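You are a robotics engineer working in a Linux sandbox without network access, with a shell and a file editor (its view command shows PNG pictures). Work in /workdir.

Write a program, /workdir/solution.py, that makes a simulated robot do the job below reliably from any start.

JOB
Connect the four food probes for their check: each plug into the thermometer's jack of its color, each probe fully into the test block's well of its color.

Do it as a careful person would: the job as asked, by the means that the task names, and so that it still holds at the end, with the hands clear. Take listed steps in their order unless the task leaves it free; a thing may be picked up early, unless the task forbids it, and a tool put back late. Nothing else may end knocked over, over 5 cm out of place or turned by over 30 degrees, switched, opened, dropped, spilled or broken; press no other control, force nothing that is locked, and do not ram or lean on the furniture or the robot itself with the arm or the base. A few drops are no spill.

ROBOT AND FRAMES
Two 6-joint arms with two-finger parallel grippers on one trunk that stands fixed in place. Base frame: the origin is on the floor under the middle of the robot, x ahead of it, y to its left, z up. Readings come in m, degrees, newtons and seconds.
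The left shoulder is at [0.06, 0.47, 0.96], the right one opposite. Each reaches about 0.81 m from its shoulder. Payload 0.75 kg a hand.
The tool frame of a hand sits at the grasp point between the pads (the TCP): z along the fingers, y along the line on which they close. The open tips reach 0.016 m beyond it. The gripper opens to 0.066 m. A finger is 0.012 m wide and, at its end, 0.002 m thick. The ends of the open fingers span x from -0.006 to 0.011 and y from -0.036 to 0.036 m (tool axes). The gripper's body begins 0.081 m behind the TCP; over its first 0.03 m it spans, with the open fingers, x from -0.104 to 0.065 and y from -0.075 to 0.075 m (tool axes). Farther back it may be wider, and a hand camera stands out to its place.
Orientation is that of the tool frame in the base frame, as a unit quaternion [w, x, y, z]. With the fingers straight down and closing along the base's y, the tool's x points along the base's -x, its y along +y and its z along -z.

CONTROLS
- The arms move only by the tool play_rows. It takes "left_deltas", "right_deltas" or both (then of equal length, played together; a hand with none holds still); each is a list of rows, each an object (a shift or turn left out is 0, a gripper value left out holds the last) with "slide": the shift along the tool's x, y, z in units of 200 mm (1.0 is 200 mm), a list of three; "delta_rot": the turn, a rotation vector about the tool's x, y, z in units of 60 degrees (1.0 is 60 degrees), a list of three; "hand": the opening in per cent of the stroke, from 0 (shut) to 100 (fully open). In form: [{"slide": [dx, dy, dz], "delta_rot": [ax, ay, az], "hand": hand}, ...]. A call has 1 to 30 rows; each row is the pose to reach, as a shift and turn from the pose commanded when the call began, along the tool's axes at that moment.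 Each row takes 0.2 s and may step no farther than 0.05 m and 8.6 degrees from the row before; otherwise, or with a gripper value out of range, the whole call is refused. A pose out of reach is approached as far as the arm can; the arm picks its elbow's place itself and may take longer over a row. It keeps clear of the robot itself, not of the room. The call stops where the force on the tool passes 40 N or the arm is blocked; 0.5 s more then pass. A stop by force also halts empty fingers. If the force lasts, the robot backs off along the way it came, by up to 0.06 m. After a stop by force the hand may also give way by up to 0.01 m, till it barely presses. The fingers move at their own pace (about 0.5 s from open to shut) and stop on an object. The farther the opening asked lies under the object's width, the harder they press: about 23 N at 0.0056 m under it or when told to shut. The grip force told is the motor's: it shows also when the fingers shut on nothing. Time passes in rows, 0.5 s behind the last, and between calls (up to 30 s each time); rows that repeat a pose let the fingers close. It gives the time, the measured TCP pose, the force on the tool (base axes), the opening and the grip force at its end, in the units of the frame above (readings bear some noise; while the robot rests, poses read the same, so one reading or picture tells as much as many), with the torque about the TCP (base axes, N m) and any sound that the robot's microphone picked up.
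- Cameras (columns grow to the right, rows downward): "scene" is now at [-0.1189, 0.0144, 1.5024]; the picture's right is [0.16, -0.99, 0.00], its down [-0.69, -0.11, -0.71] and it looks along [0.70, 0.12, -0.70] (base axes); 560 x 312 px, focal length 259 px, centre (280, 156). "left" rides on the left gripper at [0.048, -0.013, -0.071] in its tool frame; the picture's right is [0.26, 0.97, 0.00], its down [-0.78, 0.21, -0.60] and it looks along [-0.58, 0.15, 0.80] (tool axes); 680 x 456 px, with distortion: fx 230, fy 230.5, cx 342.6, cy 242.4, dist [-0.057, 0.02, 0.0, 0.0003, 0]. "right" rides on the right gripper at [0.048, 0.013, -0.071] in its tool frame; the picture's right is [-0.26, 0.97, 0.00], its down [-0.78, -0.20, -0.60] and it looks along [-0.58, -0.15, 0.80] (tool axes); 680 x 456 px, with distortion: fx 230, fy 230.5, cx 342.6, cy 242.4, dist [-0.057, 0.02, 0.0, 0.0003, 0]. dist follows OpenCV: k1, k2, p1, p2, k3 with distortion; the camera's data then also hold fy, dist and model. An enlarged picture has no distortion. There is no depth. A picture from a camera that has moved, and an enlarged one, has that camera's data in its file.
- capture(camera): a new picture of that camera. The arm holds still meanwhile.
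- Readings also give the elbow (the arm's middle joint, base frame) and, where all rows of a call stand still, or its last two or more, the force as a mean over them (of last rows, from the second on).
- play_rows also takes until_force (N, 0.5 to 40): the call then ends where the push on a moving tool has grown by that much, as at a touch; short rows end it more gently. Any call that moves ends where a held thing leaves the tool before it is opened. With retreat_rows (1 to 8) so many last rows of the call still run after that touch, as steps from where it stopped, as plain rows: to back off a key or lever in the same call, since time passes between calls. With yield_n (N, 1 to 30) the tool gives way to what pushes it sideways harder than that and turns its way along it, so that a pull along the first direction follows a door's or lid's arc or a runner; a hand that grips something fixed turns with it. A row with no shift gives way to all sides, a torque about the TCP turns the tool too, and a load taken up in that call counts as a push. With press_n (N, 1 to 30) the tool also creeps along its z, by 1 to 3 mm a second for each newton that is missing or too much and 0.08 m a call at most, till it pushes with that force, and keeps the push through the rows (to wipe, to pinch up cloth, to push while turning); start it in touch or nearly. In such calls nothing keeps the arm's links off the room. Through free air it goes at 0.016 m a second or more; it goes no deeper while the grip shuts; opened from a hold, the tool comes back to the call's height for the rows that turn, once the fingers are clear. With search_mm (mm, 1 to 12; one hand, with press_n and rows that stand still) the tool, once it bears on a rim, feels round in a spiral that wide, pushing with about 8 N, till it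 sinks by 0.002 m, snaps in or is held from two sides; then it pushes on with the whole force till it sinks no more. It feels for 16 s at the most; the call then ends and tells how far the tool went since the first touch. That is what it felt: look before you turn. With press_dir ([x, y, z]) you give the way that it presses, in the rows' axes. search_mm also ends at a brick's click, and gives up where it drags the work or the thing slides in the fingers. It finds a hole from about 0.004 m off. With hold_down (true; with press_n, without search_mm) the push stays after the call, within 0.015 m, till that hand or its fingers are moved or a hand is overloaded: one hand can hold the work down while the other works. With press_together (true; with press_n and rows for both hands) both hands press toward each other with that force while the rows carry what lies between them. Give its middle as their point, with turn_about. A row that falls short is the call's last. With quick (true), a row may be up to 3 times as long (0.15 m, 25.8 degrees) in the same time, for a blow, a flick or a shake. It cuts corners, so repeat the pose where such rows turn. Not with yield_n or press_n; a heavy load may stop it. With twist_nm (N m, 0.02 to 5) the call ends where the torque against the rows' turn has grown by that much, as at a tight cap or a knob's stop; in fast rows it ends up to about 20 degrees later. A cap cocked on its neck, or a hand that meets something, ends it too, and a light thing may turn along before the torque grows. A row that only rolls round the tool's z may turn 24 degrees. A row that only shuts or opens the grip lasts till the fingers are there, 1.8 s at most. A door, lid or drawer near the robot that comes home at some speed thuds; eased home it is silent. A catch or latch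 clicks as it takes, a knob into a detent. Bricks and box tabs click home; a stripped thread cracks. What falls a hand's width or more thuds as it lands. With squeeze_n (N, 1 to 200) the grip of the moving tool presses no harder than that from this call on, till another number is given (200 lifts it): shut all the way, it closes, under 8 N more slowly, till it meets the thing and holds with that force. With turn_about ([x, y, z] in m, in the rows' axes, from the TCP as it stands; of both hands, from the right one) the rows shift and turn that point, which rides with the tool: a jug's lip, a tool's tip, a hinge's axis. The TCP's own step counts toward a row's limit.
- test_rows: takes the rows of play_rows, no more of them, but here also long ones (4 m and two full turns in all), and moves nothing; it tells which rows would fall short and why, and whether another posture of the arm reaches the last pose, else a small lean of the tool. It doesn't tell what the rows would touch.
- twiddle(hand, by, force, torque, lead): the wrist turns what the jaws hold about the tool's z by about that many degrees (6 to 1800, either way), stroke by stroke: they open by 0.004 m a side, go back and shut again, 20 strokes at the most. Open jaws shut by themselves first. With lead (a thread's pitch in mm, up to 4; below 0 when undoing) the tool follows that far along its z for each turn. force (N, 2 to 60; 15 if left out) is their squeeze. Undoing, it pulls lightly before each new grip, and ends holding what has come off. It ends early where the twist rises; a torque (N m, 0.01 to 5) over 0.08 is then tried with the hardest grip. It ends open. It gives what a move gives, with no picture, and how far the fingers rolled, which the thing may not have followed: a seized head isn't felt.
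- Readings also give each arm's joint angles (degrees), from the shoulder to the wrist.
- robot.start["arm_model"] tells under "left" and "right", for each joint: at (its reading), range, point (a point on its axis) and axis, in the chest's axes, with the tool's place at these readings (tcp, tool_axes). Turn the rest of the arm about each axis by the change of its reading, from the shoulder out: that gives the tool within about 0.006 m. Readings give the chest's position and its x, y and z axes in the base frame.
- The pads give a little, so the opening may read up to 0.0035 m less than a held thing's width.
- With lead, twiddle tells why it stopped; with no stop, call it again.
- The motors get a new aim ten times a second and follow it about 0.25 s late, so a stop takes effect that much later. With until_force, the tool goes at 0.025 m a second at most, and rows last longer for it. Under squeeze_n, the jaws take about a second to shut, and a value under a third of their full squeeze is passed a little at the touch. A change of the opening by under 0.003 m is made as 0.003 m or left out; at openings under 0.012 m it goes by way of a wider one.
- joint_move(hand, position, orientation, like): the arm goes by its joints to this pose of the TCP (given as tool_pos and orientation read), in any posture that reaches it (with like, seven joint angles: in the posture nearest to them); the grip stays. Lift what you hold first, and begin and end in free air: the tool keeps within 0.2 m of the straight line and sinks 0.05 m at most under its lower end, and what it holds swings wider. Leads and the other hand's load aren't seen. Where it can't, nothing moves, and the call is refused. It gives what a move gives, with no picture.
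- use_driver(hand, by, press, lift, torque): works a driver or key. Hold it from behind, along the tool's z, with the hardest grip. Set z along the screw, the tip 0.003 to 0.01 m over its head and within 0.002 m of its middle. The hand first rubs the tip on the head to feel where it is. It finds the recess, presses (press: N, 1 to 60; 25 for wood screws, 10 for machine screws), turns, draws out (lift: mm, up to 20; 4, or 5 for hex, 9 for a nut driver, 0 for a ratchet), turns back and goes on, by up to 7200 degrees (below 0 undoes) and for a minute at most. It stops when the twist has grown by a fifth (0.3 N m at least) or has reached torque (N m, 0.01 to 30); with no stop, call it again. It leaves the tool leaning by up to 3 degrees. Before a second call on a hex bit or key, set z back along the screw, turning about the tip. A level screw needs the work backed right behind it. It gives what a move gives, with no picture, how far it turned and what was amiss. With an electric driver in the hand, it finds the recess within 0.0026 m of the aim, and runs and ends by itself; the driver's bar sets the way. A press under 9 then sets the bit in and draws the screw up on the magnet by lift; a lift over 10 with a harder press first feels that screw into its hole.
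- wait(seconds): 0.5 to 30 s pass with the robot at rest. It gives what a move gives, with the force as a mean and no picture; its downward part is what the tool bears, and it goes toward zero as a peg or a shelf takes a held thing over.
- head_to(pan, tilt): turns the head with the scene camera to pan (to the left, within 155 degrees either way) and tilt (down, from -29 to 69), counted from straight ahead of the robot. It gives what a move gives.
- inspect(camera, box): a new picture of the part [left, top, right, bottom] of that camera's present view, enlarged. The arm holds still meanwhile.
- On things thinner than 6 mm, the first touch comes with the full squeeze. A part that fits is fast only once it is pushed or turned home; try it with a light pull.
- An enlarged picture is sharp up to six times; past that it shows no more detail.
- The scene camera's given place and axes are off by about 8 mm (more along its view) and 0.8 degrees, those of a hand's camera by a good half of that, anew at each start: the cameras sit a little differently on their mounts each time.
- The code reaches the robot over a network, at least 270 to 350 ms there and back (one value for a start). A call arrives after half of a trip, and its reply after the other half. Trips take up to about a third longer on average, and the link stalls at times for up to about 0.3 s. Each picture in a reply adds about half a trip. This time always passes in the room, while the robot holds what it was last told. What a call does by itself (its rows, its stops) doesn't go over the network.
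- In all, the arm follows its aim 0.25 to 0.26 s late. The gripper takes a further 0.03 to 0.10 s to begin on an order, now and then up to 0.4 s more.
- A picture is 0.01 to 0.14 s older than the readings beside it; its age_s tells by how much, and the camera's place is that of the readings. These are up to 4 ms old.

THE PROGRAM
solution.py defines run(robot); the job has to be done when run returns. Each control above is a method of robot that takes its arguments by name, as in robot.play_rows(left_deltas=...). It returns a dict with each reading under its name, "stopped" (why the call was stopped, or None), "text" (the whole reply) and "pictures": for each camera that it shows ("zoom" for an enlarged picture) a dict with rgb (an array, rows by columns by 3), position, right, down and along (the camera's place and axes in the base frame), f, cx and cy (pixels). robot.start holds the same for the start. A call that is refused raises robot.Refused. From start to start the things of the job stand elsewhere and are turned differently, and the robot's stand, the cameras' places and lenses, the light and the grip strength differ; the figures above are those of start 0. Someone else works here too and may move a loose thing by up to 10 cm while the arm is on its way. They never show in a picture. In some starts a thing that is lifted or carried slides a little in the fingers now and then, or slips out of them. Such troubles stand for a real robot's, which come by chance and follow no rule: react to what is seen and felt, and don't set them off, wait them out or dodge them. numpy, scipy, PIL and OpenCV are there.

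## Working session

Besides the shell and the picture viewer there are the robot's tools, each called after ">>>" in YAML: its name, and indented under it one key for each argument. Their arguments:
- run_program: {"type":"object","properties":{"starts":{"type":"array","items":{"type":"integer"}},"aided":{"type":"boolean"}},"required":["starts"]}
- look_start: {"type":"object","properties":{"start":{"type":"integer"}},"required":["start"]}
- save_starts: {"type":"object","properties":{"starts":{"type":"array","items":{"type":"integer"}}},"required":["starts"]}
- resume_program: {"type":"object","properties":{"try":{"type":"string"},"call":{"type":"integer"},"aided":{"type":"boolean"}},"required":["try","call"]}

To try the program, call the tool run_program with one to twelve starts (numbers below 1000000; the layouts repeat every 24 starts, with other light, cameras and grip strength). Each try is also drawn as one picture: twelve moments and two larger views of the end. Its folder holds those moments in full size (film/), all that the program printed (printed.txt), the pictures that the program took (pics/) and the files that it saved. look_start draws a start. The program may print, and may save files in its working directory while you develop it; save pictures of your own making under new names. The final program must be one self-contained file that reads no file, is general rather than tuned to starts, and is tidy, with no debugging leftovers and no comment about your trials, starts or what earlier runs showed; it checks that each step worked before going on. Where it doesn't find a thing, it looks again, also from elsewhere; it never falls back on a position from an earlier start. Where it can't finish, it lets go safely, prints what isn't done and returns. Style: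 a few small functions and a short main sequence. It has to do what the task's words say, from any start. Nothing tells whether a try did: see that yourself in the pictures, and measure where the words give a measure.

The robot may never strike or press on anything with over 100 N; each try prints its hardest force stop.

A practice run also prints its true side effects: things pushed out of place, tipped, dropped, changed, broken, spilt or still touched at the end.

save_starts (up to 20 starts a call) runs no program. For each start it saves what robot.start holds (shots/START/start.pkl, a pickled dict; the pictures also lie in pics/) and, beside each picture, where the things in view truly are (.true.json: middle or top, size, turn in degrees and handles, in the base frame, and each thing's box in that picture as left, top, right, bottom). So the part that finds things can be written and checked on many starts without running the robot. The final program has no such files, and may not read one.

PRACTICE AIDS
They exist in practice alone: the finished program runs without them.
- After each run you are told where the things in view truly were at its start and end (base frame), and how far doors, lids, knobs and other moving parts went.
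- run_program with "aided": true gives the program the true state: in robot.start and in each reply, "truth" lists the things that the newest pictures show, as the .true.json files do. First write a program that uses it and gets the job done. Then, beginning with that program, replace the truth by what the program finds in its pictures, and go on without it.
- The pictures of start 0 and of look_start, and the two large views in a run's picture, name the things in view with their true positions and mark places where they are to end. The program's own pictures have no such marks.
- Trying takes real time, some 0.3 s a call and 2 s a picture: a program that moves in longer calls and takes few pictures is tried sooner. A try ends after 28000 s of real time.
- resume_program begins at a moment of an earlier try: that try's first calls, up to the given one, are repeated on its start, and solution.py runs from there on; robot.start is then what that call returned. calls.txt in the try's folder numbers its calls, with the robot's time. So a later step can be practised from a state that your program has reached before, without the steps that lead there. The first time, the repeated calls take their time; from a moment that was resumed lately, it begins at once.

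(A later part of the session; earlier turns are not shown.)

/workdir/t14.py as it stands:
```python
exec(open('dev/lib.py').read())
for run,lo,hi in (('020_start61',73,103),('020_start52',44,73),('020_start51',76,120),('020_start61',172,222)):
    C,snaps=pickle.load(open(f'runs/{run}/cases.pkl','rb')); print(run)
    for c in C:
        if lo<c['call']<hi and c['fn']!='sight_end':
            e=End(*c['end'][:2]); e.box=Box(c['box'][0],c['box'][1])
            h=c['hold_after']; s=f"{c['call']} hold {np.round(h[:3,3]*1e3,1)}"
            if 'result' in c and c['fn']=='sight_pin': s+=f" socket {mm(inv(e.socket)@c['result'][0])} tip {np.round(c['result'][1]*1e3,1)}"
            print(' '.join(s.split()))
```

```bash
cd /workdir && cat src/e_job.py src/f_main.py src/z_dev.py build.sh
```

```text
# Choosing a hand and its tilt

TOO_FAR = 120


def grasp(end, pitch, at=-0.005):
    """The tool's pose in the frame of an end, leaning back by pitch, with the fingertips just over the counter."""
    pitch = np.radians(pitch)
    beyond = (end.width / 2 - 0.0015 - 0.005 * abs(np.sin(pitch))) / np.cos(pitch)
    return frame(-Y * pitch, X * at) @ frame(DOWN, Z * (0.016 - beyond))


def best_roll(arm, end, hold):
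    """The turn about the pin with which this hand best reaches the socket, and what it costs."""
    def cost(roll):
        spare = arm.spare(end.socket @ frame(X * np.radians(roll)) @ end.home @ inv(hold))
        return abs(roll) + 3 * max(abs(roll) - 20, 0) + 5000 * max(0.024 - spare, 0)
    roll = min(range(-30, 31, 5), key=cost)
    return frame(X * np.radians(roll)), cost(roll)


def plan(arms, end):
    """The hand and the pitch that suit both the place of an end and its socket."""
    def cost(option):
        arm, pitch = option
        tool = grasp(end, pitch)
        return (min(best_roll(arm, end, inv(tool))[1], TOO_FAR) + abs(pitch - 12)
                + 8000 * max(0.016 - arm.spare(end.pose @ tool), 0))
    arm, pitch = min(itertools.product(arms, range(0, 37, 3)), key=cost)
    say("plan", end.name, arm.name, pitch, round(cost((arm, pitch))), mm(best_roll(arm, end, inv(grasp(end, pitch)))[0]), "at", mm(inv(end.box.pose) @ end.pose))  # DEV
    return arm, pitch


# Measuring with a hand's camera


def crowding(view, end, points):
    """How much of the other leads' colours is seen at these points."""
    return sum(view.shows(colour, points, hidden=0).mean() for colour in COLOURS if colour != end.colour)


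def sight_end(arm, end, span):
    """Finds a loose end under the hand. Gives the place along it that leaves the fingers most room."""
    around = apply(end.pose, end.body + np.sign(end.body) * [span, span, 0])
    view = arm.look(around, 10).without(arm.fingers())
    pose, _ = seek(view, end.marks, turns(end.pose, 20, 10), span, span / 15)
    pose, share = fit(view, end.outline, along_sight(view, pose, (-0.012, 0, 0.012)), 0.015, 0.1)
    note("end", view, end.outline, pose, share=share)  # DEV
    say("end", mm(inv(end.pose) @ pose))  # DEV
    if share < 0.4:
        raise Trouble("it is not where it was")
    end.pose, grips = levelled(pose), np.roll(End.GRIPS[end.kind], -end.failures)
    room = grid(np.linspace(-0.008, 0.008, 9), np.linspace(-0.016, 0.016, 17), (-0.003, 0.007, 0.017))
    say("crowd", grips, [round(float(crowding(view, end, apply(end.pose, room + X * at))), 2) for at in grips])  # DEV
    return min(grips, key=lambda at: crowding(view, end, apply(end.pose, room + X * at)) + 3 * abs(at - grips[0]))


def sight_box(arm, box):
    """Finds a box before the empty hand, and takes from it where the hand truly is."""
    view = arm.look(apply(box.pose, Box.CORNERS * [0.3, 1.2, 1.5]), 15).without(arm.fingers())
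    pose, score = seek(view, box.marks(), [moved(box.pose, Z * z) for z in (-0.01, 0, 0.01)], 0.045, 0.003)
    pose, share = fit(view, box.outline(), along_sight(view, pose, (-0.015, 0, 0.015)), 0.02, 0.1)
    note("box", view, box.outline(), pose, share=share, sc=score)  # DEV
    true = box.pose @ inv(pose) @ arm.pose
    if share < 0.45 or np.linalg.norm(twist(arm.skew @ inv(arm.pose) @ true)[3:]) > 0.16:
        raise Trouble("the box is not where it was")
    arm.correct(true)
    say("box", mm(inv(box.pose) @ pose), "offset", np.round(arm.offset * 1e3), "skew", mm(arm.skew), round(score, 2))  # DEV


def sight_hold(arm, end):
    """Measures how the fingers hold an end, and sees that no other lead came along."""
    held = arm.pose @ moved(arm.hold, -Y * arm.hold[1, 3])
    view = arm.look(apply(held, end.body), 25)
    guesses = [held @ frame(Y * tilt, [x, 0, z]) for x, z, tilt in grid((0, -0.005, 0.005), (0, -0.004, 0.004), (0, -0.2, 0.2))]
    held, share = fit(view, end.held_outline, guesses, [0.005, 0.0005, 0.005], [0.01, 0.08, 0.01], (16, 9, 5, 3, 3))
    top = grid(np.arange((inv(held) @ arm.pose)[0, 3] - 0.005, end.length / 2, 0.001), np.linspace(-0.005, 0.005, 7), [end.width / 2])
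    note("held", view, end.held_outline, held, share=share, gap=arm.gap * 1e3)  # DEV
    say("hold", mm(inv(arm.hold) @ inv(arm.pose) @ held), "foreign", round(float(crowding(view, end, apply(held, top))), 2))  # DEV
    if share < 0.25:
        raise Trouble("it does not sit well in the fingers")
    arm.hold = inv(arm.pose) @ held
    if crowding(view, end, apply(held, top)) > 0.08:
        raise Trouble("another lead is caught on it")


def sight_pin(arm, end, socket, span=0):
    """Measures the socket and the held end in one picture. Gives the socket, and the pin's tip in its frame."""
    held = arm.pose @ arm.hold
    view = arm.look(np.vstack([apply(held, end.body), apply(socket, ring(0.016, 8)), apply(socket, Box.LABEL)]), 10)
    past = view.without([*arm.fingers(), apply(held, end.body), apply(held, end.needle)])
    outline = end.box.outline(end.box.places[end.colour])
    guesses = [socket, seek(past, Box.marks_of(end.colour), [socket], span, 0.001)[0]] if span else [socket]
    guesses = [pose for guess in guesses for pose in along_sight(view, guess, (-0.006, 0, 0.006))]
    socket, share = fit(past, outline, guesses, 0.008, 0.02)
    note("socket", past, outline, socket, share=share)  # DEV
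    outline = end.outline_before(inv(held) @ socket)
    guesses = along_sight(view, held, (-0.002, 0, 0.002))
    held, held_share = fit(view, outline, guesses, 0.003, [0.01, 0.03, 0.01], (16, 10, 6, 4, 3, 3))
    note("pin", view, outline, held, share=held_share)  # DEV
    say("pin", mm(inv(socket) @ held @ frame(shift=end.tip)), "slip", mm(inv(arm.hold) @ inv(arm.pose) @ held), round(share, 2), round(held_share, 2))  # DEV
    if min(share, held_share) < 0.2:
        raise Trouble("it or its socket is lost from sight")
    arm.hold = inv(arm.pose) @ held
    return socket, apply(inv(socket) @ held, end.tip)


# The steps


def calibrate(arm, box):
    """Shows the open fingertips to the hand's camera against the counter."""
    for back, aside in ((0.10, 0.06), (0.08, 0), (0.12, 0.1)):
        arm.travel(frame(DOWN, apply(box.pose, [-back, aside * arm.side, 0.06])), gap=OPEN)
        if arm.find_fingertips():
            return
    raise Trouble(f"the {arm.name} fingertips do not show")


def back_up(arm, box):
    """Slides a light box back with the shut fingers till the ledge behind it holds it. Gives where its face is then."""
    def before(back, up):
        tips = frame(-Y * np.radians(38), box.pose[:3, 3] - X * back + Z * up)
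        return tips @ frame(DOWN) @ frame(shift=[0.005, 0, -0.016])
    arm.travel(before(0.07, 0.045), gap=0)
    sight_box(arm, box)
    arm.settle(before(0.04, 0.01), 0.004)
    arm.close_in(arm.lag @ before(0.008, 0.01), X)
    push = Push(arm, X)
    push.on(0.11, 18, 0.005)
    push.ease()
    face = apply(arm.pose, [-0.005, 0, 0.016])[0]
    arm.go(moved(arm.aim, -0.02 * X))
    return face


def take_bearings(arm, end, pitch):
    """Looks at the box from over the socket, with the arm posed as it will be there."""
    tool = grasp(end, pitch)
    roll, _ = best_roll(arm, end, inv(tool))
    arm.travel(end.socket @ frame(shift=[-0.05, 0, 0.075]) @ roll @ tool, gap=OPEN)
    sight_box(arm, end.box)


def grip(arm, end, goal, widest):
    """Sinks the open fingers round an end and closes them; higher up if they pinch more than its body."""
    for rise in (0, 0.003, 0.005):
        arm.settle(moved(goal, rise * Z), (0.004, 0.003, 0.0012))
        if arm.pose[2, 3] > goal[2, 3] + 0.007:
            raise Trouble("something lies in the fingers' way")
        arm.set_gap(0)
        say("gap", arm.gap)  # DEV
        if arm.gap < end.width - 0.0035:
            raise Trouble("the fingers missed it")
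        if arm.gap < widest:
            arm.hold = inv(arm.pose) @ end.pose
            return
        arm.set_gap(end.opening)
    raise Trouble("the fingers did not get it alone")


def pick(arm, end, pitch):
    """Takes a loose end, and draws its pin out from under whatever lies on it."""
    over = end.pose @ grasp(end, pitch)
    arm.travel(moved(over, 0.1 * Z), gap=end.opening)
    arm.go(moved(over, 0.07 * Z))
    tool = grasp(end, pitch, sight_end(arm, end, 0.04 if end.failures else 0.025))
    arm.go(arm.lag @ moved(end.pose @ tool, 0.05 * Z), arm.lag @ moved(end.pose @ tool, 0.02 * Z), step=0.015)
    sight_end(arm, end, 0.012)
    grip(arm, end, end.pose @ tool, end.width - 0.0002)
    arm.go(moved(arm.aim, 0.018 * Z), moved(arm.aim, 0.04 * Z - (end.pin + 0.005) * end.pose[:3, 0]), step=0.015)
    sight_hold(arm, end)


def carry(arm, end):
    """Brings a held end over its socket, high enough that its lead is laid over the others."""
    roll, cost = best_roll(arm, end, arm.hold)
    arm.go(moved(arm.aim, 0.045 * Z), step=0.02)
    arm.travel(end.socket @ frame(shift=[-0.03, 0, 0.065] - end.tip) @ roll @ inv(arm.hold))
    if cost > TOO_FAR + 30:
        raise Trouble(f"the {arm.name} hand can't reach the socket with this hold")
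    sight_hold(arm, end)


def sight_line(arm, end):
    """The way in which the camera looks at the pin's tip, in the end's frame, scaled to 1 along the pin."""
    way = end.tip - (inv(arm.hold) @ arm.mount)[:3, 3]
    return way / way[0]


def line_up(arm, end, socket, aim_at, lag):
    """Brings the pin's tip just before a pose in the socket's frame, along the camera's line of sight.

    Gives the socket, the joints' lag and the move that sets the tip on that point.
    """
    for turn in range(6):
        goal, way = socket @ aim_at, sight_line(arm, end)
        standoff = 0.016 if lag is None else 0.007
        before = goal @ frame(shift=-end.tip - standoff * way) @ inv(arm.hold)
        arm.close_in((arm.lag if lag is None else lag) @ before, unit(goal[:3, :3] @ way))
        socket, tip = sight_pin(arm, end, socket, 0.012 if lag is None else 0)
        lag, left = arm.lag, aim_at[:3, 3] - tip
        way = (inv(socket) @ arm.pose @ arm.hold)[:3, :3] @ sight_line(arm, end)
        miss = way * left[0] / way[0] - left
        say("miss", np.round(miss * 1e3, 1))  # DEV
        if 0.003 < left[0] < 0.01 and np.linalg.norm(miss) < 0.001 + 0.0002 * turn:
            return socket, lag, socket[:3, :3] @ left * (1 + 0.0005 / left[0])
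    raise Trouble("it can't be lined up with its socket")


def enter(arm, end):
    """Feeds the pin of a held end into its socket. Gives the push that is under way."""
    socket, lag, roll = end.socket, None, best_roll(arm, end, arm.hold)[0]
    for bias in np.vstack([np.zeros((3, 3)), ring(0.001, 4)]):
        socket, lag, way = line_up(arm, end, socket, moved(roll, bias), lag)
        arm.go(moved(arm.aim, way), step=0.003)
        push = Push(arm, socket[:3, 0])
        push.on(0.007, 8, 0.002)
        socket, tip = sight_pin(arm, end, socket)
        if push.snapped or tip[0] > 0.0045 and np.linalg.norm(tip[1:]) < 0.003:
            end.short = max(end.pin - tip[0], 0.003)
            return push
        push.ease()
        arm.go(moved(arm.aim, -push.way * (push.gone + 0.012)), step=0.006)
    raise Trouble("its pin does not find the hole")


def seat(end, push):
    """Pushes an end whose pin is in the socket till it snaps home."""
    limit = push.gone + end.short
    push.on(limit, 6, 0.004)
    push.home(limit + 0.012)
    end.short = 0 if push.snapped else max(limit - push.gone, 0.003)
    push.ease()
    if not push.snapped:
        raise Trouble("it did not snap home")


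def connect(arm, end, pitch):
    take_bearings(arm, end, pitch)
    if end.short is None:
        pick(arm, end, pitch)
        carry(arm, end)
        seat(end, enter(arm, end))
    else:
        goal = end.socket @ best_roll(arm, end, inv(grasp(end, pitch)))[0] @ inv(end.socket) @ end.pose @ grasp(end, pitch)
        arm.go(arm.lag @ goal @ frame(shift=-0.05 * Z), arm.lag @ goal @ frame(shift=-0.02 * Z), step=0.015, gap=end.opening)
        grip(arm, end, goal, 1.5 * end.width)
        seat(end, Push(arm, end.socket[:3, 0]))


def put_down(arm, end):
    """Lays a held end on the counter under the hand, clear of the box and of the counter's edge."""
    spot, face = levelled(arm.pose @ arm.hold), end.socket[0, 3]
    back = max(apply(spot, end.tip)[0] - face + 0.035, 0) + min(spot[0, 3] - face + 0.15, 0)
    spot = moved(spot, [-back, 0, COUNTER + end.width / 2 + 0.002 - spot[2, 3]])
    spot = arm.drawn_in(spot @ inv(arm.hold), 0.025)
    arm.go(moved(arm.aim, -back * X), arm.lag @ moved(spot, 0.02 * Z), step=0.015)
    arm.settle(spot, (0.01, 0.01, 0.003))


def let_go(arm, end):
    """Leaves an end in its socket or on the counter, and lifts the hand clear."""
    if arm.hold is not None and end.short is None:
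        with contextlib.suppress(Trouble):
            put_down(arm, end)
    arm.hold = None
    with contextlib.suppress(Trouble):
        arm.set_gap(end.opening)
        up = arm.aim @ frame(shift=-0.04 * Z)
        arm.go(up, step=0.02)
        arm.go(moved(up, 0.07 * Z - 0.03 * X), step=0.02, gap=OPEN)


# The job

TRIES = 6


class Bench:
    """The arms, and what is known of the boxes and the ends."""

    def __init__(self, robot):
        self.robot, self.arms = robot, [Arm(robot, name) for name in ("left", "right")]
        self.ends = [End(kind, colour) for kind in End.SIZES for colour in COLOURS]
        self.boxes, self.rests = {}, dict.fromkeys(End.SIZES, np.inf)

    def survey(self):
        """Finds the boxes and the ends, with the arms out of the way. Looks from elsewhere for what is missing."""
        for arm in self.arms:
            arm.park()
        for pan in (0, 12, -12, 0):
            view = take_overview(self.robot, pan)
            self.boxes = find_boxes(view)
            if self.boxes:
                break
        else:
            raise Trouble("the thermometer and the test block are not both in sight")
        check_sockets(view, self.ends, self.boxes)
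        find_ends(view, self.ends)

    def next_end(self):
        """Plugs come before probes, and the sockets nearest to the other box first, so that no lead is in the way."""
        middle = np.mean([box.pose[1, 3] for box in self.boxes.values()])
        left = [end for end in self.ends if end.short != 0 and end.failures < TRIES]
        return min(left, default=None,
                   key=lambda end: (end.kind != "plug", end.failures // 2, abs(end.socket[1, 3] - middle)))

    def work_on(self, end):
        """Does the next step for an end: backs its box up against the ledge, or connects it."""
        loose = end.short is None and end.box.pose[0, 3] < self.rests[end.kind] - 0.012
        say("rest", end.kind, round(end.box.pose[0, 3] - self.rests[end.kind], 4))  # DEV
        if loose:
            arm = min(self.arms, key=lambda arm: np.linalg.norm(arm.shoulder - end.box.pose[:3, 3]))
        elif end.pose is None:
            raise Trouble("it is not in sight")
        else:
            arm, pitch = plan(self.arms, end)
        try:
            if not arm.calibrated:
                calibrate(arm, end.box)
            if loose:
                self.rests[end.kind] = back_up(arm, end.box)
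            else:
                connect(arm, end, pitch)
        finally:
            let_go(arm, end)


def run(robot):
    bench = Bench(robot)
    try:
        for _ in range(TRIES * len(bench.ends)):
            bench.survey()
            end = bench.next_end()
            if end is None:
                break
            try:
                bench.work_on(end)
            except Trouble as trouble:
                end.failures += 1
                print(f"{end.name}: {trouble}")
                say("TROUBLE", end.name, trouble)  # DEV
    except Trouble as trouble:
        print(trouble)
    left = [end.name for end in bench.ends if end.short != 0]
    print("Not connected: " + ", ".join(left) if left else "All plugs and probes are seated.")


import pickle
np.set_printoptions(precision=4, suppress=True, linewidth=200)
LOG, NOTES = [], []
def mm(T):
    t = twist(T); return f"{np.round(t[:3]*1e3,1)} {np.round(np.degrees(t[3:]),1)}"
def note(tag, view=None, outline=None, pose=None, **data):
    pts = None
    if outline is not None:
        pts = np.vstack([view.project(apply(pose, p)) for _, p, _ in outline((inv(pose) @ view.pose)[:3, 3])]).astype(np.float32)
    NOTES.append(dict(call=len(LOG), tag=tag, pts=pts, pose=pose, clear=None if view is None else np.packbits(view.clear > .5), shape=None if view is None else view.clear.shape, **data))
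def say(*a):
    NOTES.append(dict(call=len(LOG), tag='say', text=' '.join(str(x) for x in a)))
class Recorder:
    def __init__(s, robot):
        s.robot, s.start, s.Refused = robot, robot.start, robot.Refused
    def __getattr__(s, name):
        def call(**k):
            r = getattr(s.robot, name)(**k)
            LOG.append((name, k, {**r, 'pictures': {n: {a: b for a, b in p.items() if a != 'rgb'} for n, p in r.get('pictures', {}).items()}}))
            return r
        return call
_run = run
def run(robot):
    try:
        _run(Recorder(robot))
    finally:
        pickle.dump((LOG, NOTES, {**robot.start, 'pictures': {n: {a: b for a, b in p.items() if a != 'rgb'} for n, p in robot.start['pictures'].items()}}), open('log.pkl', 'wb'))
#!/bin/bash
cd /workdir; cat src/[a-y]_*.py $1 src/z_dev.py > solution.py; python3 -c "import ast;ast.parse(open('solution.py').read())"
```

```bash
cd /workdir && ls; ls runs | tail -20; cat sm.py lg.py ov.py; cat dev/cases.py dev/t14.py; cat dev/lib.py; cat mkx.sh; nproc
```

```text
an1.py
an10.py
an11.py
an12.py
an2.py
an3.py
an4.py
an5.py
an6.py
an7.py
an8.py
an9.py
build.sh
dev
lg.py
m.py
mkx.sh
mont.py
ov.py
pics
runs
shots
show.py
sm.py
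solution.py
src
start0
t1.py
t10.py
t11.py
t12.py
t13.py
t14.py
t2.py
t3.py
t4.py
t5.py
t6.py
t7.py
t8.py
t9.py
vw.py
013_start24
014_start24
014_start25
014_start27
014_start28
015_start27
016_start27
017_start51
017_start52
017_start53
017_start61
017_start64
017_start67
018_start67
019_start67
020_start51
020_start52
020_start61
020_start64
020_start67
import sys,pickle,glob,re
for name in sys.argv[1].split(','):
  for run in sorted(glob.glob('/workdir/runs/'+name+'*')):
    L,N,S=pickle.load(open(run+'/log.pkl','rb')); print(run.split('/')[-1],len(L)); cur=None; out=[]
    for n in N:
        if n['tag']!='say': continue
        t=' '.join(n['text'].split()); w=t.split()
        if w[0]=='plan':
            nums=re.findall(r'-?\d+\.?\d*',t)
            cur=dict(h=f"{n['call']} {w[1][0]}{w[2][:2]} {w[3][0]}{w[4]}/{nums[5]}",pins=0,th=[],st=0,ang='',res='',n=0); out.append(cur)
        elif cur is None: continue
        elif w[0]=='pin': cur['pins']+=1; cur['ang']=' '.join(re.findall(r'-?\d+\.?\d*',t)[4:6])
        elif w[0]=='thrust': cur['th'].append(int(w[1]))
        elif w[0]=='STOP': cur['st']+=1
        elif w[0]=='push' and 'snap' in t: cur['res']='ok'
        elif w[0]=='TROUBLE': cur['res']+=' !'+' '.join(w[3:])
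    if len(sys.argv)>2: out=[c for c in out if '!' in c['res']]
    print(' | '.join(f"{c['h']} p{c['pins']} ({c['ang']}) F{max(c['th'],default=0)}x{len(c['th'])} {c['res']}" for c in out if len(sys.argv)>2 or c['pins']))
import sys,pickle,glob
run=glob.glob('/workdir/runs/*'+sys.argv[1])[-1] if not sys.argv[1][0]=='/' else sys.argv[1]
run=sorted(glob.glob('/workdir/runs/*'+sys.argv[1]))[-1]
L,N,S=pickle.load(open(run+'/log.pkl','rb'))
a,b=(int(sys.argv[2]),int(sys.argv[3])) if len(sys.argv)>3 else (0,10**9)
pat=sys.argv[4].split(',') if len(sys.argv)>4 else None
for n in N:
    if a<=n['call']<=b:
        t=n['text'] if n['tag']=='say' else ('  <%s> '%n['tag']+' '.join(f'{k}={v:.2f}' for k,v in n.items() if k in('share','score','gap')) if n['tag'] in ('end','held','fingers','box') and 'score' not in n else None)
        if t and (pat is None or any(p in t for p in pat)): print(n["call"]," ".join(t.split()).replace("; the commanded pose is now the measured one","").replace("stopped in ",""))
exec(open('dev/lib.py').read())
import os
ims=[]
sel=[int(x) for x in sys.argv[2].split(',')] if len(sys.argv)>2 and sys.argv[2]!='all' else None
cols=int(sys.argv[3]) if len(sys.argv)>3 else 2; scale=float(sys.argv[4]) if len(sys.argv)>4 else 0.8
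for name in sys.argv[1].split(','):
    run=sorted(glob.glob('/workdir/runs/*'+name))[-1].split('/')[-1]; L,N,S=load(run)
    cs=[i+1 for i,(n,k,r) in enumerate(L) if n=='inspect' and k['camera']=='scene']
    pairs=list(zip(cs[::2],cs[1::2]))
    for a,b in ([pairs[i] for i in sel] if sel else pairs):
        im=np.hstack([cv2.imread(picfile(run,L,c)) for c in (a,b)])
        for n in N:
            if n['call']==b and n['tag']!='say' and n['pts'] is not None and n['tag']!='box' and os.environ.get('O'):
                cv2.polylines(im,[cv2.convexHull(n['pts'].round().astype(np.int32))],True,(255,0,255),1)
                cv2.putText(im,'%.2f'%n['score'],tuple(n['pts'].max(0).astype(int)),0,0.4,(255,255,255),1)
        im=np.ascontiguousarray(im[:,220:1060]); cv2.putText(im,f'{run} {b}',(3,16),0,0.55,(255,255,0),2); ims.append(im)
if os.path.exists('pics/a.png'): os.remove('pics/a.png')
sheet(ims,cols,scale=scale)
"""cases.py RUN...: replays runs with their own program, and stores the state at each hand picture."""
import sys, pickle, glob, copy, types, os, numpy as np
from multiprocessing import Pool
def one(run):
    src=open(f'/workdir/runs/{run}/solution.py').read()+"\nRUN,CALL,experiment=None,None,None\n"+open('/workdir/dev/replay.py').read()
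    g={'__name__':'x'}; exec(src,g); out=[]
    rp=g['Replay'](None,run,10**9,None); L=rp.L
    def wrap(name):
        f=g[name]
        def w(arm,thing,*a):
            end=thing if hasattr(thing,'kind') else None; box=end.box if end else thing
            c=dict(run=run,fn=name,call=rp.i+1,side=arm.name,gap=arm.gap,mount=arm.mount,given=arm.given_mount,skew=arm.skew,offset=arm.offset,hold=arm.hold,args=a,
                   box=(list(box.places),box.pose,list(box.free)),end=end and (end.kind,end.colour,end.pose,end.failures))
            try: c['result']=f(arm,thing,*a); return c['result']
            finally: c.update(pose=arm.pose,hold_after=arm.hold,end_after=end and end.pose); out.append(c)
        g[name]=w
    for n in ('sight_pin','sight_hold','sight_end'): wrap(n)
    g['print']=lambda *a:None
    try: g['_run'](rp)
    except Exception as e: print(run,'ended',repr(e)[:60])
    snaps=[i+1 for i,(n,k,r) in enumerate(L) if 'snap' in str(r.get('heard'))]
    pickle.dump((out,snaps),open(f'/workdir/runs/{run}/cases.pkl','wb'))
if __name__=='__main__':
    runs=[r.split('/')[-1] for a in sys.argv[1:] for r in sorted(glob.glob(f'/workdir/runs/{a}*'))]
    with Pool(min(len(runs),os.cpu_count())) as p: p.map(one,runs)
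import glob, json, sys, pickle
src=''.join(open(f).read() for f in sorted(glob.glob('/workdir/src/[a-y]_*.py')))
NOTES=[]
def note(tag,view=None,outline=None,pose=None,**k): NOTES.append(dict(tag=tag,view=view,outline=outline,pose=pose,**k))
def say(*a): pass
exec(src)
exec(open('/workdir/dev/util.py').read())
def pic(run,n,cam='zoom'):
    j=json.load(open(f'/workdir/runs/{run}/pics/{n:03d}_{cam}.json'))
    j['rgb']=cv2.imread(f'/workdir/runs/{run}/pics/{n:03d}_{cam}.png')[:,:,::-1]
    return j
def picfile(run,L,n):
    fs=sorted(f for f in glob.glob(f'/workdir/runs/{run}/pics/*.png') if not f.split('/')[-1].startswith('000'))
    k=sum(len(r['pictures']) for _,_,r in L[:n-1])
    return fs[k]
def logpic(run,L,n,cam='zoom'):
    j=dict(L[n-1][2]['pictures'][cam]); j['rgb']=cv2.imread(picfile(run,L,n))[:,:,::-1]
    return j
def overview(run):
    L,N,S=load(run)
    ns=[i+1 for i,(n,k,r) in enumerate(L) if n=='inspect' and k['camera']=='scene'][:2]
    t=[logpic(run,L,n) for n in ns]
    T={}
    for r in [S]+[L[n-1][2] for n in [ns[0]-1]+ns]:
        T.update({x['name']:x for x in r.get('truth',[])})
    return View({**t[0],'rgb':np.hstack([x['rgb'] for x in t])}),T
def bgr(v): return np.ascontiguousarray(v.rgb.clip(0,255).astype(np.uint8)[:,:,::-1])
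def notepic(run,L,n,gain=1.0):
    """picture of a note with its outline"""
    k=max(i+1 for i in range(n['call']) if L[i][2]['pictures'])
    im=cv2.imread(picfile(run,L,k)); im=(255*(im/255)**gain).astype(np.uint8)
    if n['pts'] is not None:
        for u in n['pts'][::2]:
            if abs(u).max()<3000: cv2.circle(im,(int(u[0]*16),int(u[1]*16)),12,(255,0,255),-1,cv2.LINE_AA,4)
    txt=f"{n['call']} {n['tag']} "+' '.join(f'{k}={v:.2f}' if isinstance(v,(float,np.floating)) else f'{k}={v}' for k,v in n.items() if k not in ('call','tag','pts','pose','clear','shape') and not isinstance(v,np.ndarray))
    cv2.putText(im,txt,(3,20),0,0.7,(0,0,0),4); cv2.putText(im,txt,(3,20),0,0.7,(255,255,0),2)
    return im
def plot(series,w=400,h=300,title=''):
    im=np.full((h,w,3),255,np.uint8); A=np.vstack([np.c_[x,y] for x,y in series]); lo,hi=A.min(0),A.max(0); sp=np.maximum(hi-lo,1e-9)
    f=lambda p:(int(30+(p[0]-lo[0])/sp[0]*(w-40)),int(h-20-(p[1]-lo[1])/sp[1]*(h-40)))
    cv2.line(im,f((lo[0],0)),f((hi[0],0)),(200,200,200)); cv2.line(im,f((0,lo[1])),f((0,hi[1])),(200,200,200))
    for (x,y),c in zip(series,itertools.cycle([(255,0,0),(0,150,0),(0,0,255),(0,150,200),(150,0,150),(0,0,0)])):
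        for p in zip(x,y): cv2.circle(im,f(p),2,c,-1)
    cv2.putText(im,f'{title} x {lo[0]:.3g}..{hi[0]:.3g} y {lo[1]:.3g}..{hi[1]:.3g}',(3,12),0,0.4,(0,0,0),1)
    return im

def true_end(T,kind,col):
    e=End(kind,col); c=np.array(T[e.name]['centre']); ends=np.array(T[col+' lead']['corners'])
    p=ends[np.argmin(np.linalg.norm(ends-c,axis=1))]; d=c-p
    return frame([0,0,np.arctan2(d[1],d[0])],p)@frame(shift=[e.length/2+.008,0,0])
def true_box(T,kind):
    t=T['bench thermometer' if kind=='plug' else 'test block']; return frame([0,0,np.radians(t['yaw']+90)],t['centre'])@frame(shift=[-0.039,0,0.002])
#!/bin/bash
# mkx.sh RUN CALL experiment.py : the run's own program, replayed, then the experiment
cd /workdir; (cat runs/$1/solution.py; echo; echo "RUN, CALL = '$1', $2"; cat $3 dev/replay.py) > solution.py
2cat: dev/t14.py: No such file or directory
```

```bash
cd /workdir && python3 sm.py 020
```

```text
020_start51 455
36 bpl l12/0. p5 (-0. -0.1) F15x1 ok | 76 gpl l12/0. p8 (-0.6 -0.5) F15x1 ok | 128 ypl l12/0. p3 (-0.1 0.2) F25x3 ok | 167 rpl l12/0. p4 (-0.6 0.5) F15x1 ok | 235 gpr r12/0. p3 (-0.1 0.4) F25x6 ok | 282 rpr r12/0. p4 (1.6 0.6) F20x5 ok | 369 ypr r12/0. p3 (-0.6 0.1) F25x6 ok | 411 bpr r12/0. p3 (-0.2 0.3) F20x5 ok
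020_start52 485
44 bpl l36/-20. p4 (-0.1 -0.1) F55x9  !it did not snap home | 93 bpl r12/0. p4 (0.1 0.3) F15x1 ok | 130 gpl r24/0. p4 (0. -0.2) F25x3 ok | 170 ypl r15/0. p6 (-0.7 -0.2) F15x1 ok | 223 rpl l15/0. p3 (0.9 0.4) F20x2 ok | 300 gpr r12/0. p4 (1.1 -0.5) F15x5 ok | 342 rpr r12/0. p4 (0.3 -0.) F25x7 ok | 389 bpr r12/0. p3 (0.1 -0.1) F20x4 ok | 433 ypr r12/0. p6 (0.2 0.1) F25x7 ok
020_start61 471
33 bpl r27/0. p4 (-0.3 -0.6) F20x2 ok | 73 gpl l24/-20. p6 (0.2 0.2) F0x0  !it can't be lined up with its socket | 114 gpl r12/0. p7 (-0.4 0.1) F15x1 ok | 172 ypl r24/0. p9 (0.6 0.2) F15x1 ok | 228 rpl l12/-15. p4 (-0.9 -0.2) F15x1 ok | 296 gpr r12/0. p4 (0.4 -0.) F25x5 ok | 341 rpr r12/0. p3 (0.4 -0.2) F25x6 ok | 383 bpr r12/0. p5 (-0.3 -0.) F15x5 ok | 428 ypr r12/0. p3 (0.4 -0.) F20x7 ok
020_start64 273
62 bpl r33/0. p2 (0.4 -0.1) F0x0  !it or its socket is lost from sight | 116 gpl r33/0. p3 (0.4 0.1) F25x5  !it slipped out of the fingers | 157 ypl l18/-20. p3 (-0. -0.2) F20x2 ok | 195 rpl l9/-20. p3 (-0.1 0.1) F15x1 ok | 231 bpl r18/5. p3 (-0.4 -0.6) F15x1 ok
020_start67 400
38 bpl l27/-30. p3 (0.1 -0.4) F20x2 ok | 81 gpl r24/0. p4 (0.2 -0.) F15x2 ok | 123 ypl r12/0. p4 (0.2 0.2) F15x1 ok | 164 rpl r12/5. p4 (-0.3 -0.2) F15x1 ok | 231 gpr r12/0. p3 (0. -0.6) F20x5 ok | 271 rpr r12/0. p5 (-0.7 -0.7) F25x5 ok | 315 bpr r12/0. p3 (-0.2 -0.6) F20x5 ok | 356 ypr r12/0. p3 (-0.9 -0.8) F20x7 ok
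```

```bash
cd /workdir && cat t14.py; python3 lg.py 020_start52 40 92; python3 lg.py 020_start61 70 230 pin,miss,plan,TROUBLE
```

```text
exec(open('dev/lib.py').read())
for run,lo,hi in (('020_start61',73,103),('020_start52',44,73),('020_start51',76,120),('020_start61',172,222)):
    C,snaps=pickle.load(open(f'runs/{run}/cases.pkl','rb')); print(run)
    for c in C:
        if lo<c['call']<hi and c['fn']!='sight_end':
            e=End(*c['end'][:2]); e.box=Box(c['box'][0],c['box'][1])
            h=c['hold_after']; s=f"{c['call']} hold {np.round(h[:3,3]*1e3,1)}"
            if 'result' in c and c['fn']=='sight_pin': s+=f" socket {mm(inv(e.socket)@c['result'][0])} tip {np.round(c['result'][1]*1e3,1)}"
            print(' '.join(s.split()))
44 rest plug 0.0034
44 plan blue plug left 36 54 [0. 0. 0.] [-20. 0. 0.] at [-102.6 271.9 -23.5] [ 0. 0. 84.8]
46 <fingers> share=0.81
48 <box> share=1.00
48 box [-17.7 9.4 0.8] [-1.8 2. 1.4] offset [ 13. -11. -4.] skew [0. 0. 0.] [-0.3 -1.4 2.7] 0.73
51 <end> share=0.91
51 end [-7. 8.4 -4.6] [2.3 1. 1.4]
51 crowd [-0.005 -0.001 -0.008] [0.0, 0.0, 0.0]
53 <end> share=0.90
53 end [-0.8 -2.4 0.9] [ 1.7 1.3 -0. ]
53 crowd [-0.005 -0.001 -0.008] [0.0, 0.0, 0.0]
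54 settle [-1.5 0.8 -0.7] [-0.1 0. 0. ] [ 0.8 -0.5 1.7]
55 gap 0.012
57 <held> share=0.67 gap=12.00
57 hold [ 3.9 1.5 -0.6] [-0.2 -2.3 0.3] foreign 0.0
60 <held> share=0.66 gap=12.00
60 hold [ 6.7 1.1 -4. ] [ 0.5 -7.5 0.3] foreign 0.0
62 pin [-17.3 4.9 5.7] [-19. 1.1 -0.2] slip [ 0.5 0.3 -0.5] [ 0.1 0.8 -0.4] 0.93 0.63
62 miss [ 0. 3.2 -4.1]
64 pin [-9.1 0.2 3.8] [-20. 0.5 -0.4] slip [-1.3 -0.4 1.2] [ 0.1 0.2 -0.2] 0.97 0.61
64 miss [ 0. -0.8 -1.2]
66 pin [-6.5 0.8 4.3] [-19.9 -0.3 0.1] slip [ 0.2 0.1 -0.1] [ 0.1 -0.1 0.1] 0.98 0.57
66 miss [0. 0.1 0.8]
68 push [1.5 0. 0.1] [ 0.5 -1.3 -0.4] 0.033
69 push [ 3.4 -0.6 0.2] [ 0.3 -0.1 0.3] 0.032
70 push [ 4.9 -1.1 0.7] [-0.1 -0.3 0.5] 0.031
71 push [ 7.2 -1.2 0.6] [ 1.3 0.4 -0.4] 0.031
72 pin [ 8.7 -2.1 0.1] [-19.9 -0.1 -0.1] slip [ 0.1 0.1 -0.2] [ 0.1 0.2 -0.1] 0.97 0.42
73 push [ 7.9 -2.7 0.3] [-1. 1.1 0.7] 0.029
74 push [ 8. -3.8 0.3] [ 0.5 -8.8 4.2] 0.028
75 push [ 8.1 -3.7 0.1] [-6.2 2.6 0.1] 0.028
75 thrust 15
76 push [ 8.3 -3.8 0. ] [ -2.6 -11.9 3.8] 0.028
76 thrust 20
77 STOP row 6 (left hand): the arm was blocked 0.012 [ 2.7 -4.5 2. ]
77 push [ 7.9 -4. -1.9] [ 6.8 -12.5 3.2] 0.028
77 thrust 25
78 STOP row 6 (left hand): the arm was blocked 0.012 [ 1.7 -4.1 1.2]
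78 push [ 8.1 -3.9 -1.2] [ 5.8 -12.1 2.4] 0.028
78 thrust 30
79 STOP row 6 (left hand): the arm was blocked 0.012 [ 0.4 -0.4 0.4]
79 push [ 9. -3. 1.9] [ 4.5 -8.4 1.6] 0.028
79 thrust 35
80 STOP row 6 (left hand): the arm was blocked 0.012 [-3.8 7.6 -1.1]
80 push [ 9.2 -1.7 4.5] [ 0.3 -0.4 0.1] 0.029
80 thrust 40
81 STOP row 6 (left hand): the arm was blocked 0.012 [-3.4 5.5 -1.7]
81 push [ 9.4 -1.2 6. ] [ 0.7 -2.5 -0.5] 0.029
81 thrust 45
82 STOP row 6 (left hand): the arm was blocked 0.012 [-3.2 6.9 -2.7]
82 push [ 9.9 -0.9 8.7] [ 0.9 -1.1 -1.5] 0.028
82 thrust 50
83 STOP row 6 (left hand): the arm was blocked 0.012 [-4.6 7. -1.4]
83 push [10.5 -0.8 10.9] [-0.5 -1. -0.2] 0.029
83 thrust 55
84 STOP row 6 (left hand): the arm was blocked 0.012 [-3.4 7.3 -2.7]
84 push [10.6 -1.3 13.8] [ 0.7 -0.7 -1.5] 0.028
85 ease [10.7 -2.4 21.1] [-0.1 0.8 -0.7]
88 TROUBLE blue plug it did not snap home
73 plan green plug left 24 32 [0. 0. 0.] [-20. 0. 0.] at [-45.5 165.3 -23.5] [ 0. 0. 88.3]
91 pin [-17.4 2.3 8.5] [-24.8 -0.3 0.3] slip [ 0.3 0.1 -0.2] [ 0.1 -0.3 0.1] 0.61 0.71
91 miss [ 0. 0.2 -1.8]
93 pin [-6.9 1.5 2.7] [-25.1 0.4 -0.3] slip [-0.1 -0.1 0.1] [0. 0.1 0. ] 0.68 0.67
93 miss [ 0. 0.6 -1.4]
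95 pin [-8.2 -0.4 5.2] [-25.2 -0.3 -0.4] slip [ 0.2 0.1 -0.2] [ 0.1 -0.4 0. ] 0.93 0.61
95 miss [ 0. -1.5 0.4]
97 pin [-5.6 2.3 4.9] [-24.7 -0.3 0.2] slip [ 0.2 0. -0.1] [-0.1 -0.1 -0. ] 0.67 0.67
97 miss [0. 1.6 1.6]
99 pin [-7.6 -1.7 2.5] [-25.2 -0.1 -0.3] slip [ 0.1 0. -0.1] [-0.1 -0. -0.1] 0.95 0.64
99 miss [ 0. -2.8 -2.2]
101 pin [-7.2 3.1 4.9] [-25.1 0.2 0.2] slip [-0.3 -0.1 0.3] [-0.1 0.1 0. ] 0.7 0.74
101 miss [0. 2.3 0.5]
109 TROUBLE green plug it can't be lined up with its socket
114 plan green plug right 12 0 [0. 0. 0.] [0. 0. 0.] at [-81.6 31.5 -23.5] [ 0. 0. 19.3]
131 pin [-18.6 1.8 18. ] [-0.6 0.2 -0.2] slip [-0. 0. 0.1] [-0.1 0.3 0. ] 0.91 0.55
131 miss [ 0. -0.5 1.2]
133 pin [-7.3 1.5 6.2] [0. 0.3 0.1] slip [-0.1 0. 0.1] [-0.1 0.3 -0. ] 1.0 0.54
133 miss [ 0. 0.8 -0.3]
138 pin [ 1.3 1.2 -1.5] [-0. 0.9 0. ] slip [ 0.1 -0. -0.1] [-0.1 -0. -0.1] 0.96 0.47
142 pin [-6.7 0.4 5.6] [-0.1 -0.3 -0.4] slip [ 0. -0. -0.] [ 0.1 -0.7 -0.2] 0.96 0.55
142 miss [ 0. -0.3 -0.3]
150 pin [ 0.4 3.8 -1. ] [ 0.3 -0.1 0.3] slip [-0.2 0.1 0.4] [ 0. 0.2 -0.1] 0.94 0.46
154 pin [-5.1 0.3 5.3] [ 0.3 -0.3 0. ] slip [ 0.1 -0.1 -0.2] [-0. -0.1 0.2] 0.98 0.54
154 miss [ 0. -0.2 0.8]
160 pin [ 7.9 -0.2 -1.3] [ 0.3 -0.4 0.1] slip [ 0.2 -0.1 -0.3] [-0. -0.3 -0.1] 0.97 0.5
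172 plan yellow plug right 24 12 [0. 0. 0.] [0. 0. 0.] at [-187.4 171.8 -23.5] [ 0. 0. 88.3]
188 pin [-16.4 0.4 11.3] [ 4.4 -0.3 -0.1] slip [ 0.5 -0.1 -0.5] [-0.1 -0.7 -0. ] 0.97 0.64
188 miss [ 0. -0.5 0.2]
190 pin [-5.3 1.2 4.7] [ 4.9 -0. -0.2] slip [ 0. -0. 0.] [ 0. -0.1 0.1] 0.94 0.6
190 miss [0. 0.9 1.1]
192 pin [-9.1 -1.6 5.4] [4.9 0.2 0.2] slip [-0.3 0.1 0.3] [ 0.1 0.2 -0.1] 0.97 0.68
192 miss [ 0. -2. -0.8]
194 pin [-5.2 0.6 3.8] [ 5.2 -0.5 -0. ] slip [ 0.6 -0.2 -0.6] [-0. -0.3 -0. ] 0.96 0.59
194 miss [0. 0.4 0.3]
202 pin [-0.1 3.5 -0.6] [ 5.1 -1. 0.1] slip [-0.6 0.1 0.7] [-0. -0.9 -0.3] 0.91 0.55
206 pin [-6.4 -0.7 3.4] [ 4.7 -0.6 -0.3] slip [ 0.4 -0.1 -0.5] [-0.1 -0.7 -0.1] 0.98 0.65
206 miss [ 0. -1. -1.1]
208 pin [-6.5 1.5 6.9] [ 5.4 -0.1 0. ] slip [-0.2 0. 0.2] [-0. -0. -0.1] 0.93 0.61
208 miss [0. 1.3 2.2]
210 pin [-6.7 1.1 3.7] [ 4.8 -0.1 0.1] slip [ 0.4 -0.1 -0.4] [-0.1 -0.1 0.1] 0.93 0.6
210 miss [ 0. 0.8 -1.1]
216 pin [ 6.1 0.2 -0. ] [4.6 0.6 0.2] slip [-0.7 0.2 0.8] [0. 0.2 0. ] 0.91 0.59
228 plan red plug left 12 15 [0. 0. 0.] [-15. 0. 0.] at [-91.2 88.7 -23.5] [ 0. 0. 82.3]
```

```bash
cd /workdir && cat vw.py; python3 t14.py; python3 vw.py 020_start52 57,60,66,72 3 0.6
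```

```text
exec(open('dev/lib.py').read())
run=sorted(glob.glob('/workdir/runs/*'+sys.argv[1]))[-1].split('/')[-1]; L,N,S=load(run)
spec=sys.argv[2]; cols=int(sys.argv[3]) if len(sys.argv)>3 else 3; scale=float(sys.argv[4]) if len(sys.argv)>4 else 0.6
calls=[]
for part in spec.split(','):
    a,*b=part.split('-'); calls+=range(int(a),int(b[0] if b else a)+1)
ims=[]
for c in calls:
    if c>len(L) or not L[c-1][2]['pictures']: continue
    if L[c-1][1].get('camera')=='scene':
        if len(sys.argv)>5 and L[c-1][0]=='inspect': ims.append(cv2.imread(picfile(run,L,c)))
        continue
    ns=[n for n in N if n['call']==c and n['tag']!='say']
    n=dict(ns[-1]) if ns else dict(call=c,tag='',pts=None)
    if len(ns)>1: n['pts']=np.vstack([m['pts'] for m in ns if m['pts'] is not None]); n['first']=ns[0].get('share',0)
    ims.append(notepic(run,L,n,0.8))
import os
if os.path.exists('pics/a.png'): os.remove('pics/a.png')
sheet(ims,cols,scale=scale)
020_start61
86 hold [-3.8 0.3 15. ]
89 hold [-4.2 0.5 15.8]
91 hold [-4.4 0.6 16.1] socket [1.72 1.85 1.19] [-0.34 -0.03 0.28] tip [-17.4 2.3 8.5]
93 hold [-4.3 0.5 16. ] socket [1.47 1.21 1.58] [-0.38 -0.06 0.51] tip [-6.9 1.5 2.7]
95 hold [-4.5 0.7 16.3] socket [1.66 1.32 1.2 ] [-0.26 0.01 0.75] tip [-8.2 -0.4 5.2]
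97 hold [-4.6 0.7 16.4] socket [1.65 1.13 1.13] [-0.22 0.06 0.71] tip [-5.6 2.3 4.9]
99 hold [-4.6 0.7 16.6] socket [1.47 1.44 1.45] [-0.24 0.2 0.81] tip [-7.6 -1.7 2.5]
101 hold [-4.4 0.6 16.2] socket [1.48 1.38 1.49] [-0.18 0.13 0.74] tip [-7.2 3.1 4.9]
020_start52
57 hold [-6.1 0.7 19.3]
60 hold [-9.4 1.9 26.4]
62 hold [-9.6 2.2 27.1] socket [ 0.2 -0.63 0.86] [-0.28 -0.28 0.14] tip [-17.3 4.9 5.7]
64 hold [-9. 1.8 25.4] socket [ 0.15 -0.69 0.95] [-0.32 -0.31 0.12] tip [-9.1 0.2 3.8]
66 hold [-9.2 1.8 25.7] socket [ 0.15 -0.34 0.89] [-0.3 -0.28 0.16] tip [-6.5 0.8 4.3]
72 hold [-9.1 2. 25.9] socket [ 0.09 -0.51 0.75] [-0.37 -0.29 0.13] tip [ 8.7 -2.1 0.1]
020_start51
89 hold [-5.8 0.3 13.5]
92 hold [-5.7 0.3 13.2]
94 hold [-6. 0.4 13.7] socket [ 0.68 -1.12 -0.07] [ 0.01 -0.2 -0.35] tip [-17.5 -1. 12.2]
96 hold [-6.1 0.4 13.9] socket [ 0.2 -1.01 -0.29] [ 0.05 -0.08 -0.18] tip [-6. -1.3 4.1]
101 hold [-5.6 0.3 12.9] socket [ 0.33 -0.83 -0.37] [ 0.04 -0.04 -0.22] tip [ 1.8 -0.9 -0.3]
105 hold [-5.8 0.3 13.2] socket [ 0.87 -0.9 -0.31] [-0. -0.23 -0.44] tip [-7.6 1.1 4.7]
107 hold [-5.8 0.4 13.3] socket [ 0.06 -1.17 0.05] [ 0.06 -0.03 -0.22] tip [-6.6 -2.4 4.6]
109 hold [-6.1 0.4 13.8] socket [ 0.14 -0.91 -0.15] [ 0.07 -0.02 -0.21] tip [-5.5 0.2 5.7]
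111 hold [-6.2 0.5 14. ] socket [-0.26 -1.04 -0.04] [0.27 0.1 0.19] tip [-7.5 -1.3 4.9]
117 hold [-6.3 0.6 14.3] socket [ 0.28 -0.86 -0.17] [ 0.17 -0.1 -0.06] tip [ 9.4 0.1 -1. ]
020_start61
183 hold [1.1 1.6 5.6]
186 hold [-3.5 -0.1 13.4]
188 hold [-3.8 -0.3 14. ] socket [ 1. -0.55 -0.22] [ 0.18 -0.28 -0.1 ] tip [-16.4 0.4 11.3]
190 hold [-3.8 -0.3 14. ] socket [ 1.18 -1.09 -0.16] [ 0.17 -0.37 -0.2 ] tip [-5.3 1.2 4.7]
192 hold [-3.6 -0.2 13.7] socket [ 1.27 -1. -0.25] [ 0.21 -0.43 -0.19] tip [-9.1 -1.6 5.4]
194 hold [-4. -0.4 14.5] socket [ 1.15 -0.98 -0.11] [ 0.17 -0.38 -0.19] tip [-5.2 0.6 3.8]
202 hold [-3.6 -0.2 13.6] socket [ 1.78 -1.71 -0.41] [ 0.22 -0.45 -0.33] tip [-0.1 3.5 -0.6]
206 hold [-3.8 -0.4 14.2] socket [ 1.07 -0.94 0.08] [ 0.16 -0.37 -0.19] tip [-6.4 -0.7 3.4]
208 hold [-3.7 -0.3 14. ] socket [ 1.26 -1.05 -0.04] [ 0.15 -0.42 -0.21] tip [-6.5 1.5 6.9]
210 hold [-4. -0.4 14.4] socket [ 1.36 -1. 0.05] [ 0.16 -0.41 -0.21] tip [-6.7 1.1 3.7]
216 hold [-3.5 -0.2 13.5] socket [ 1.49 -1.47 0.18] [ 0.26 -0.5 -0.26] tip [ 6.1 0.2 -0. ]
```

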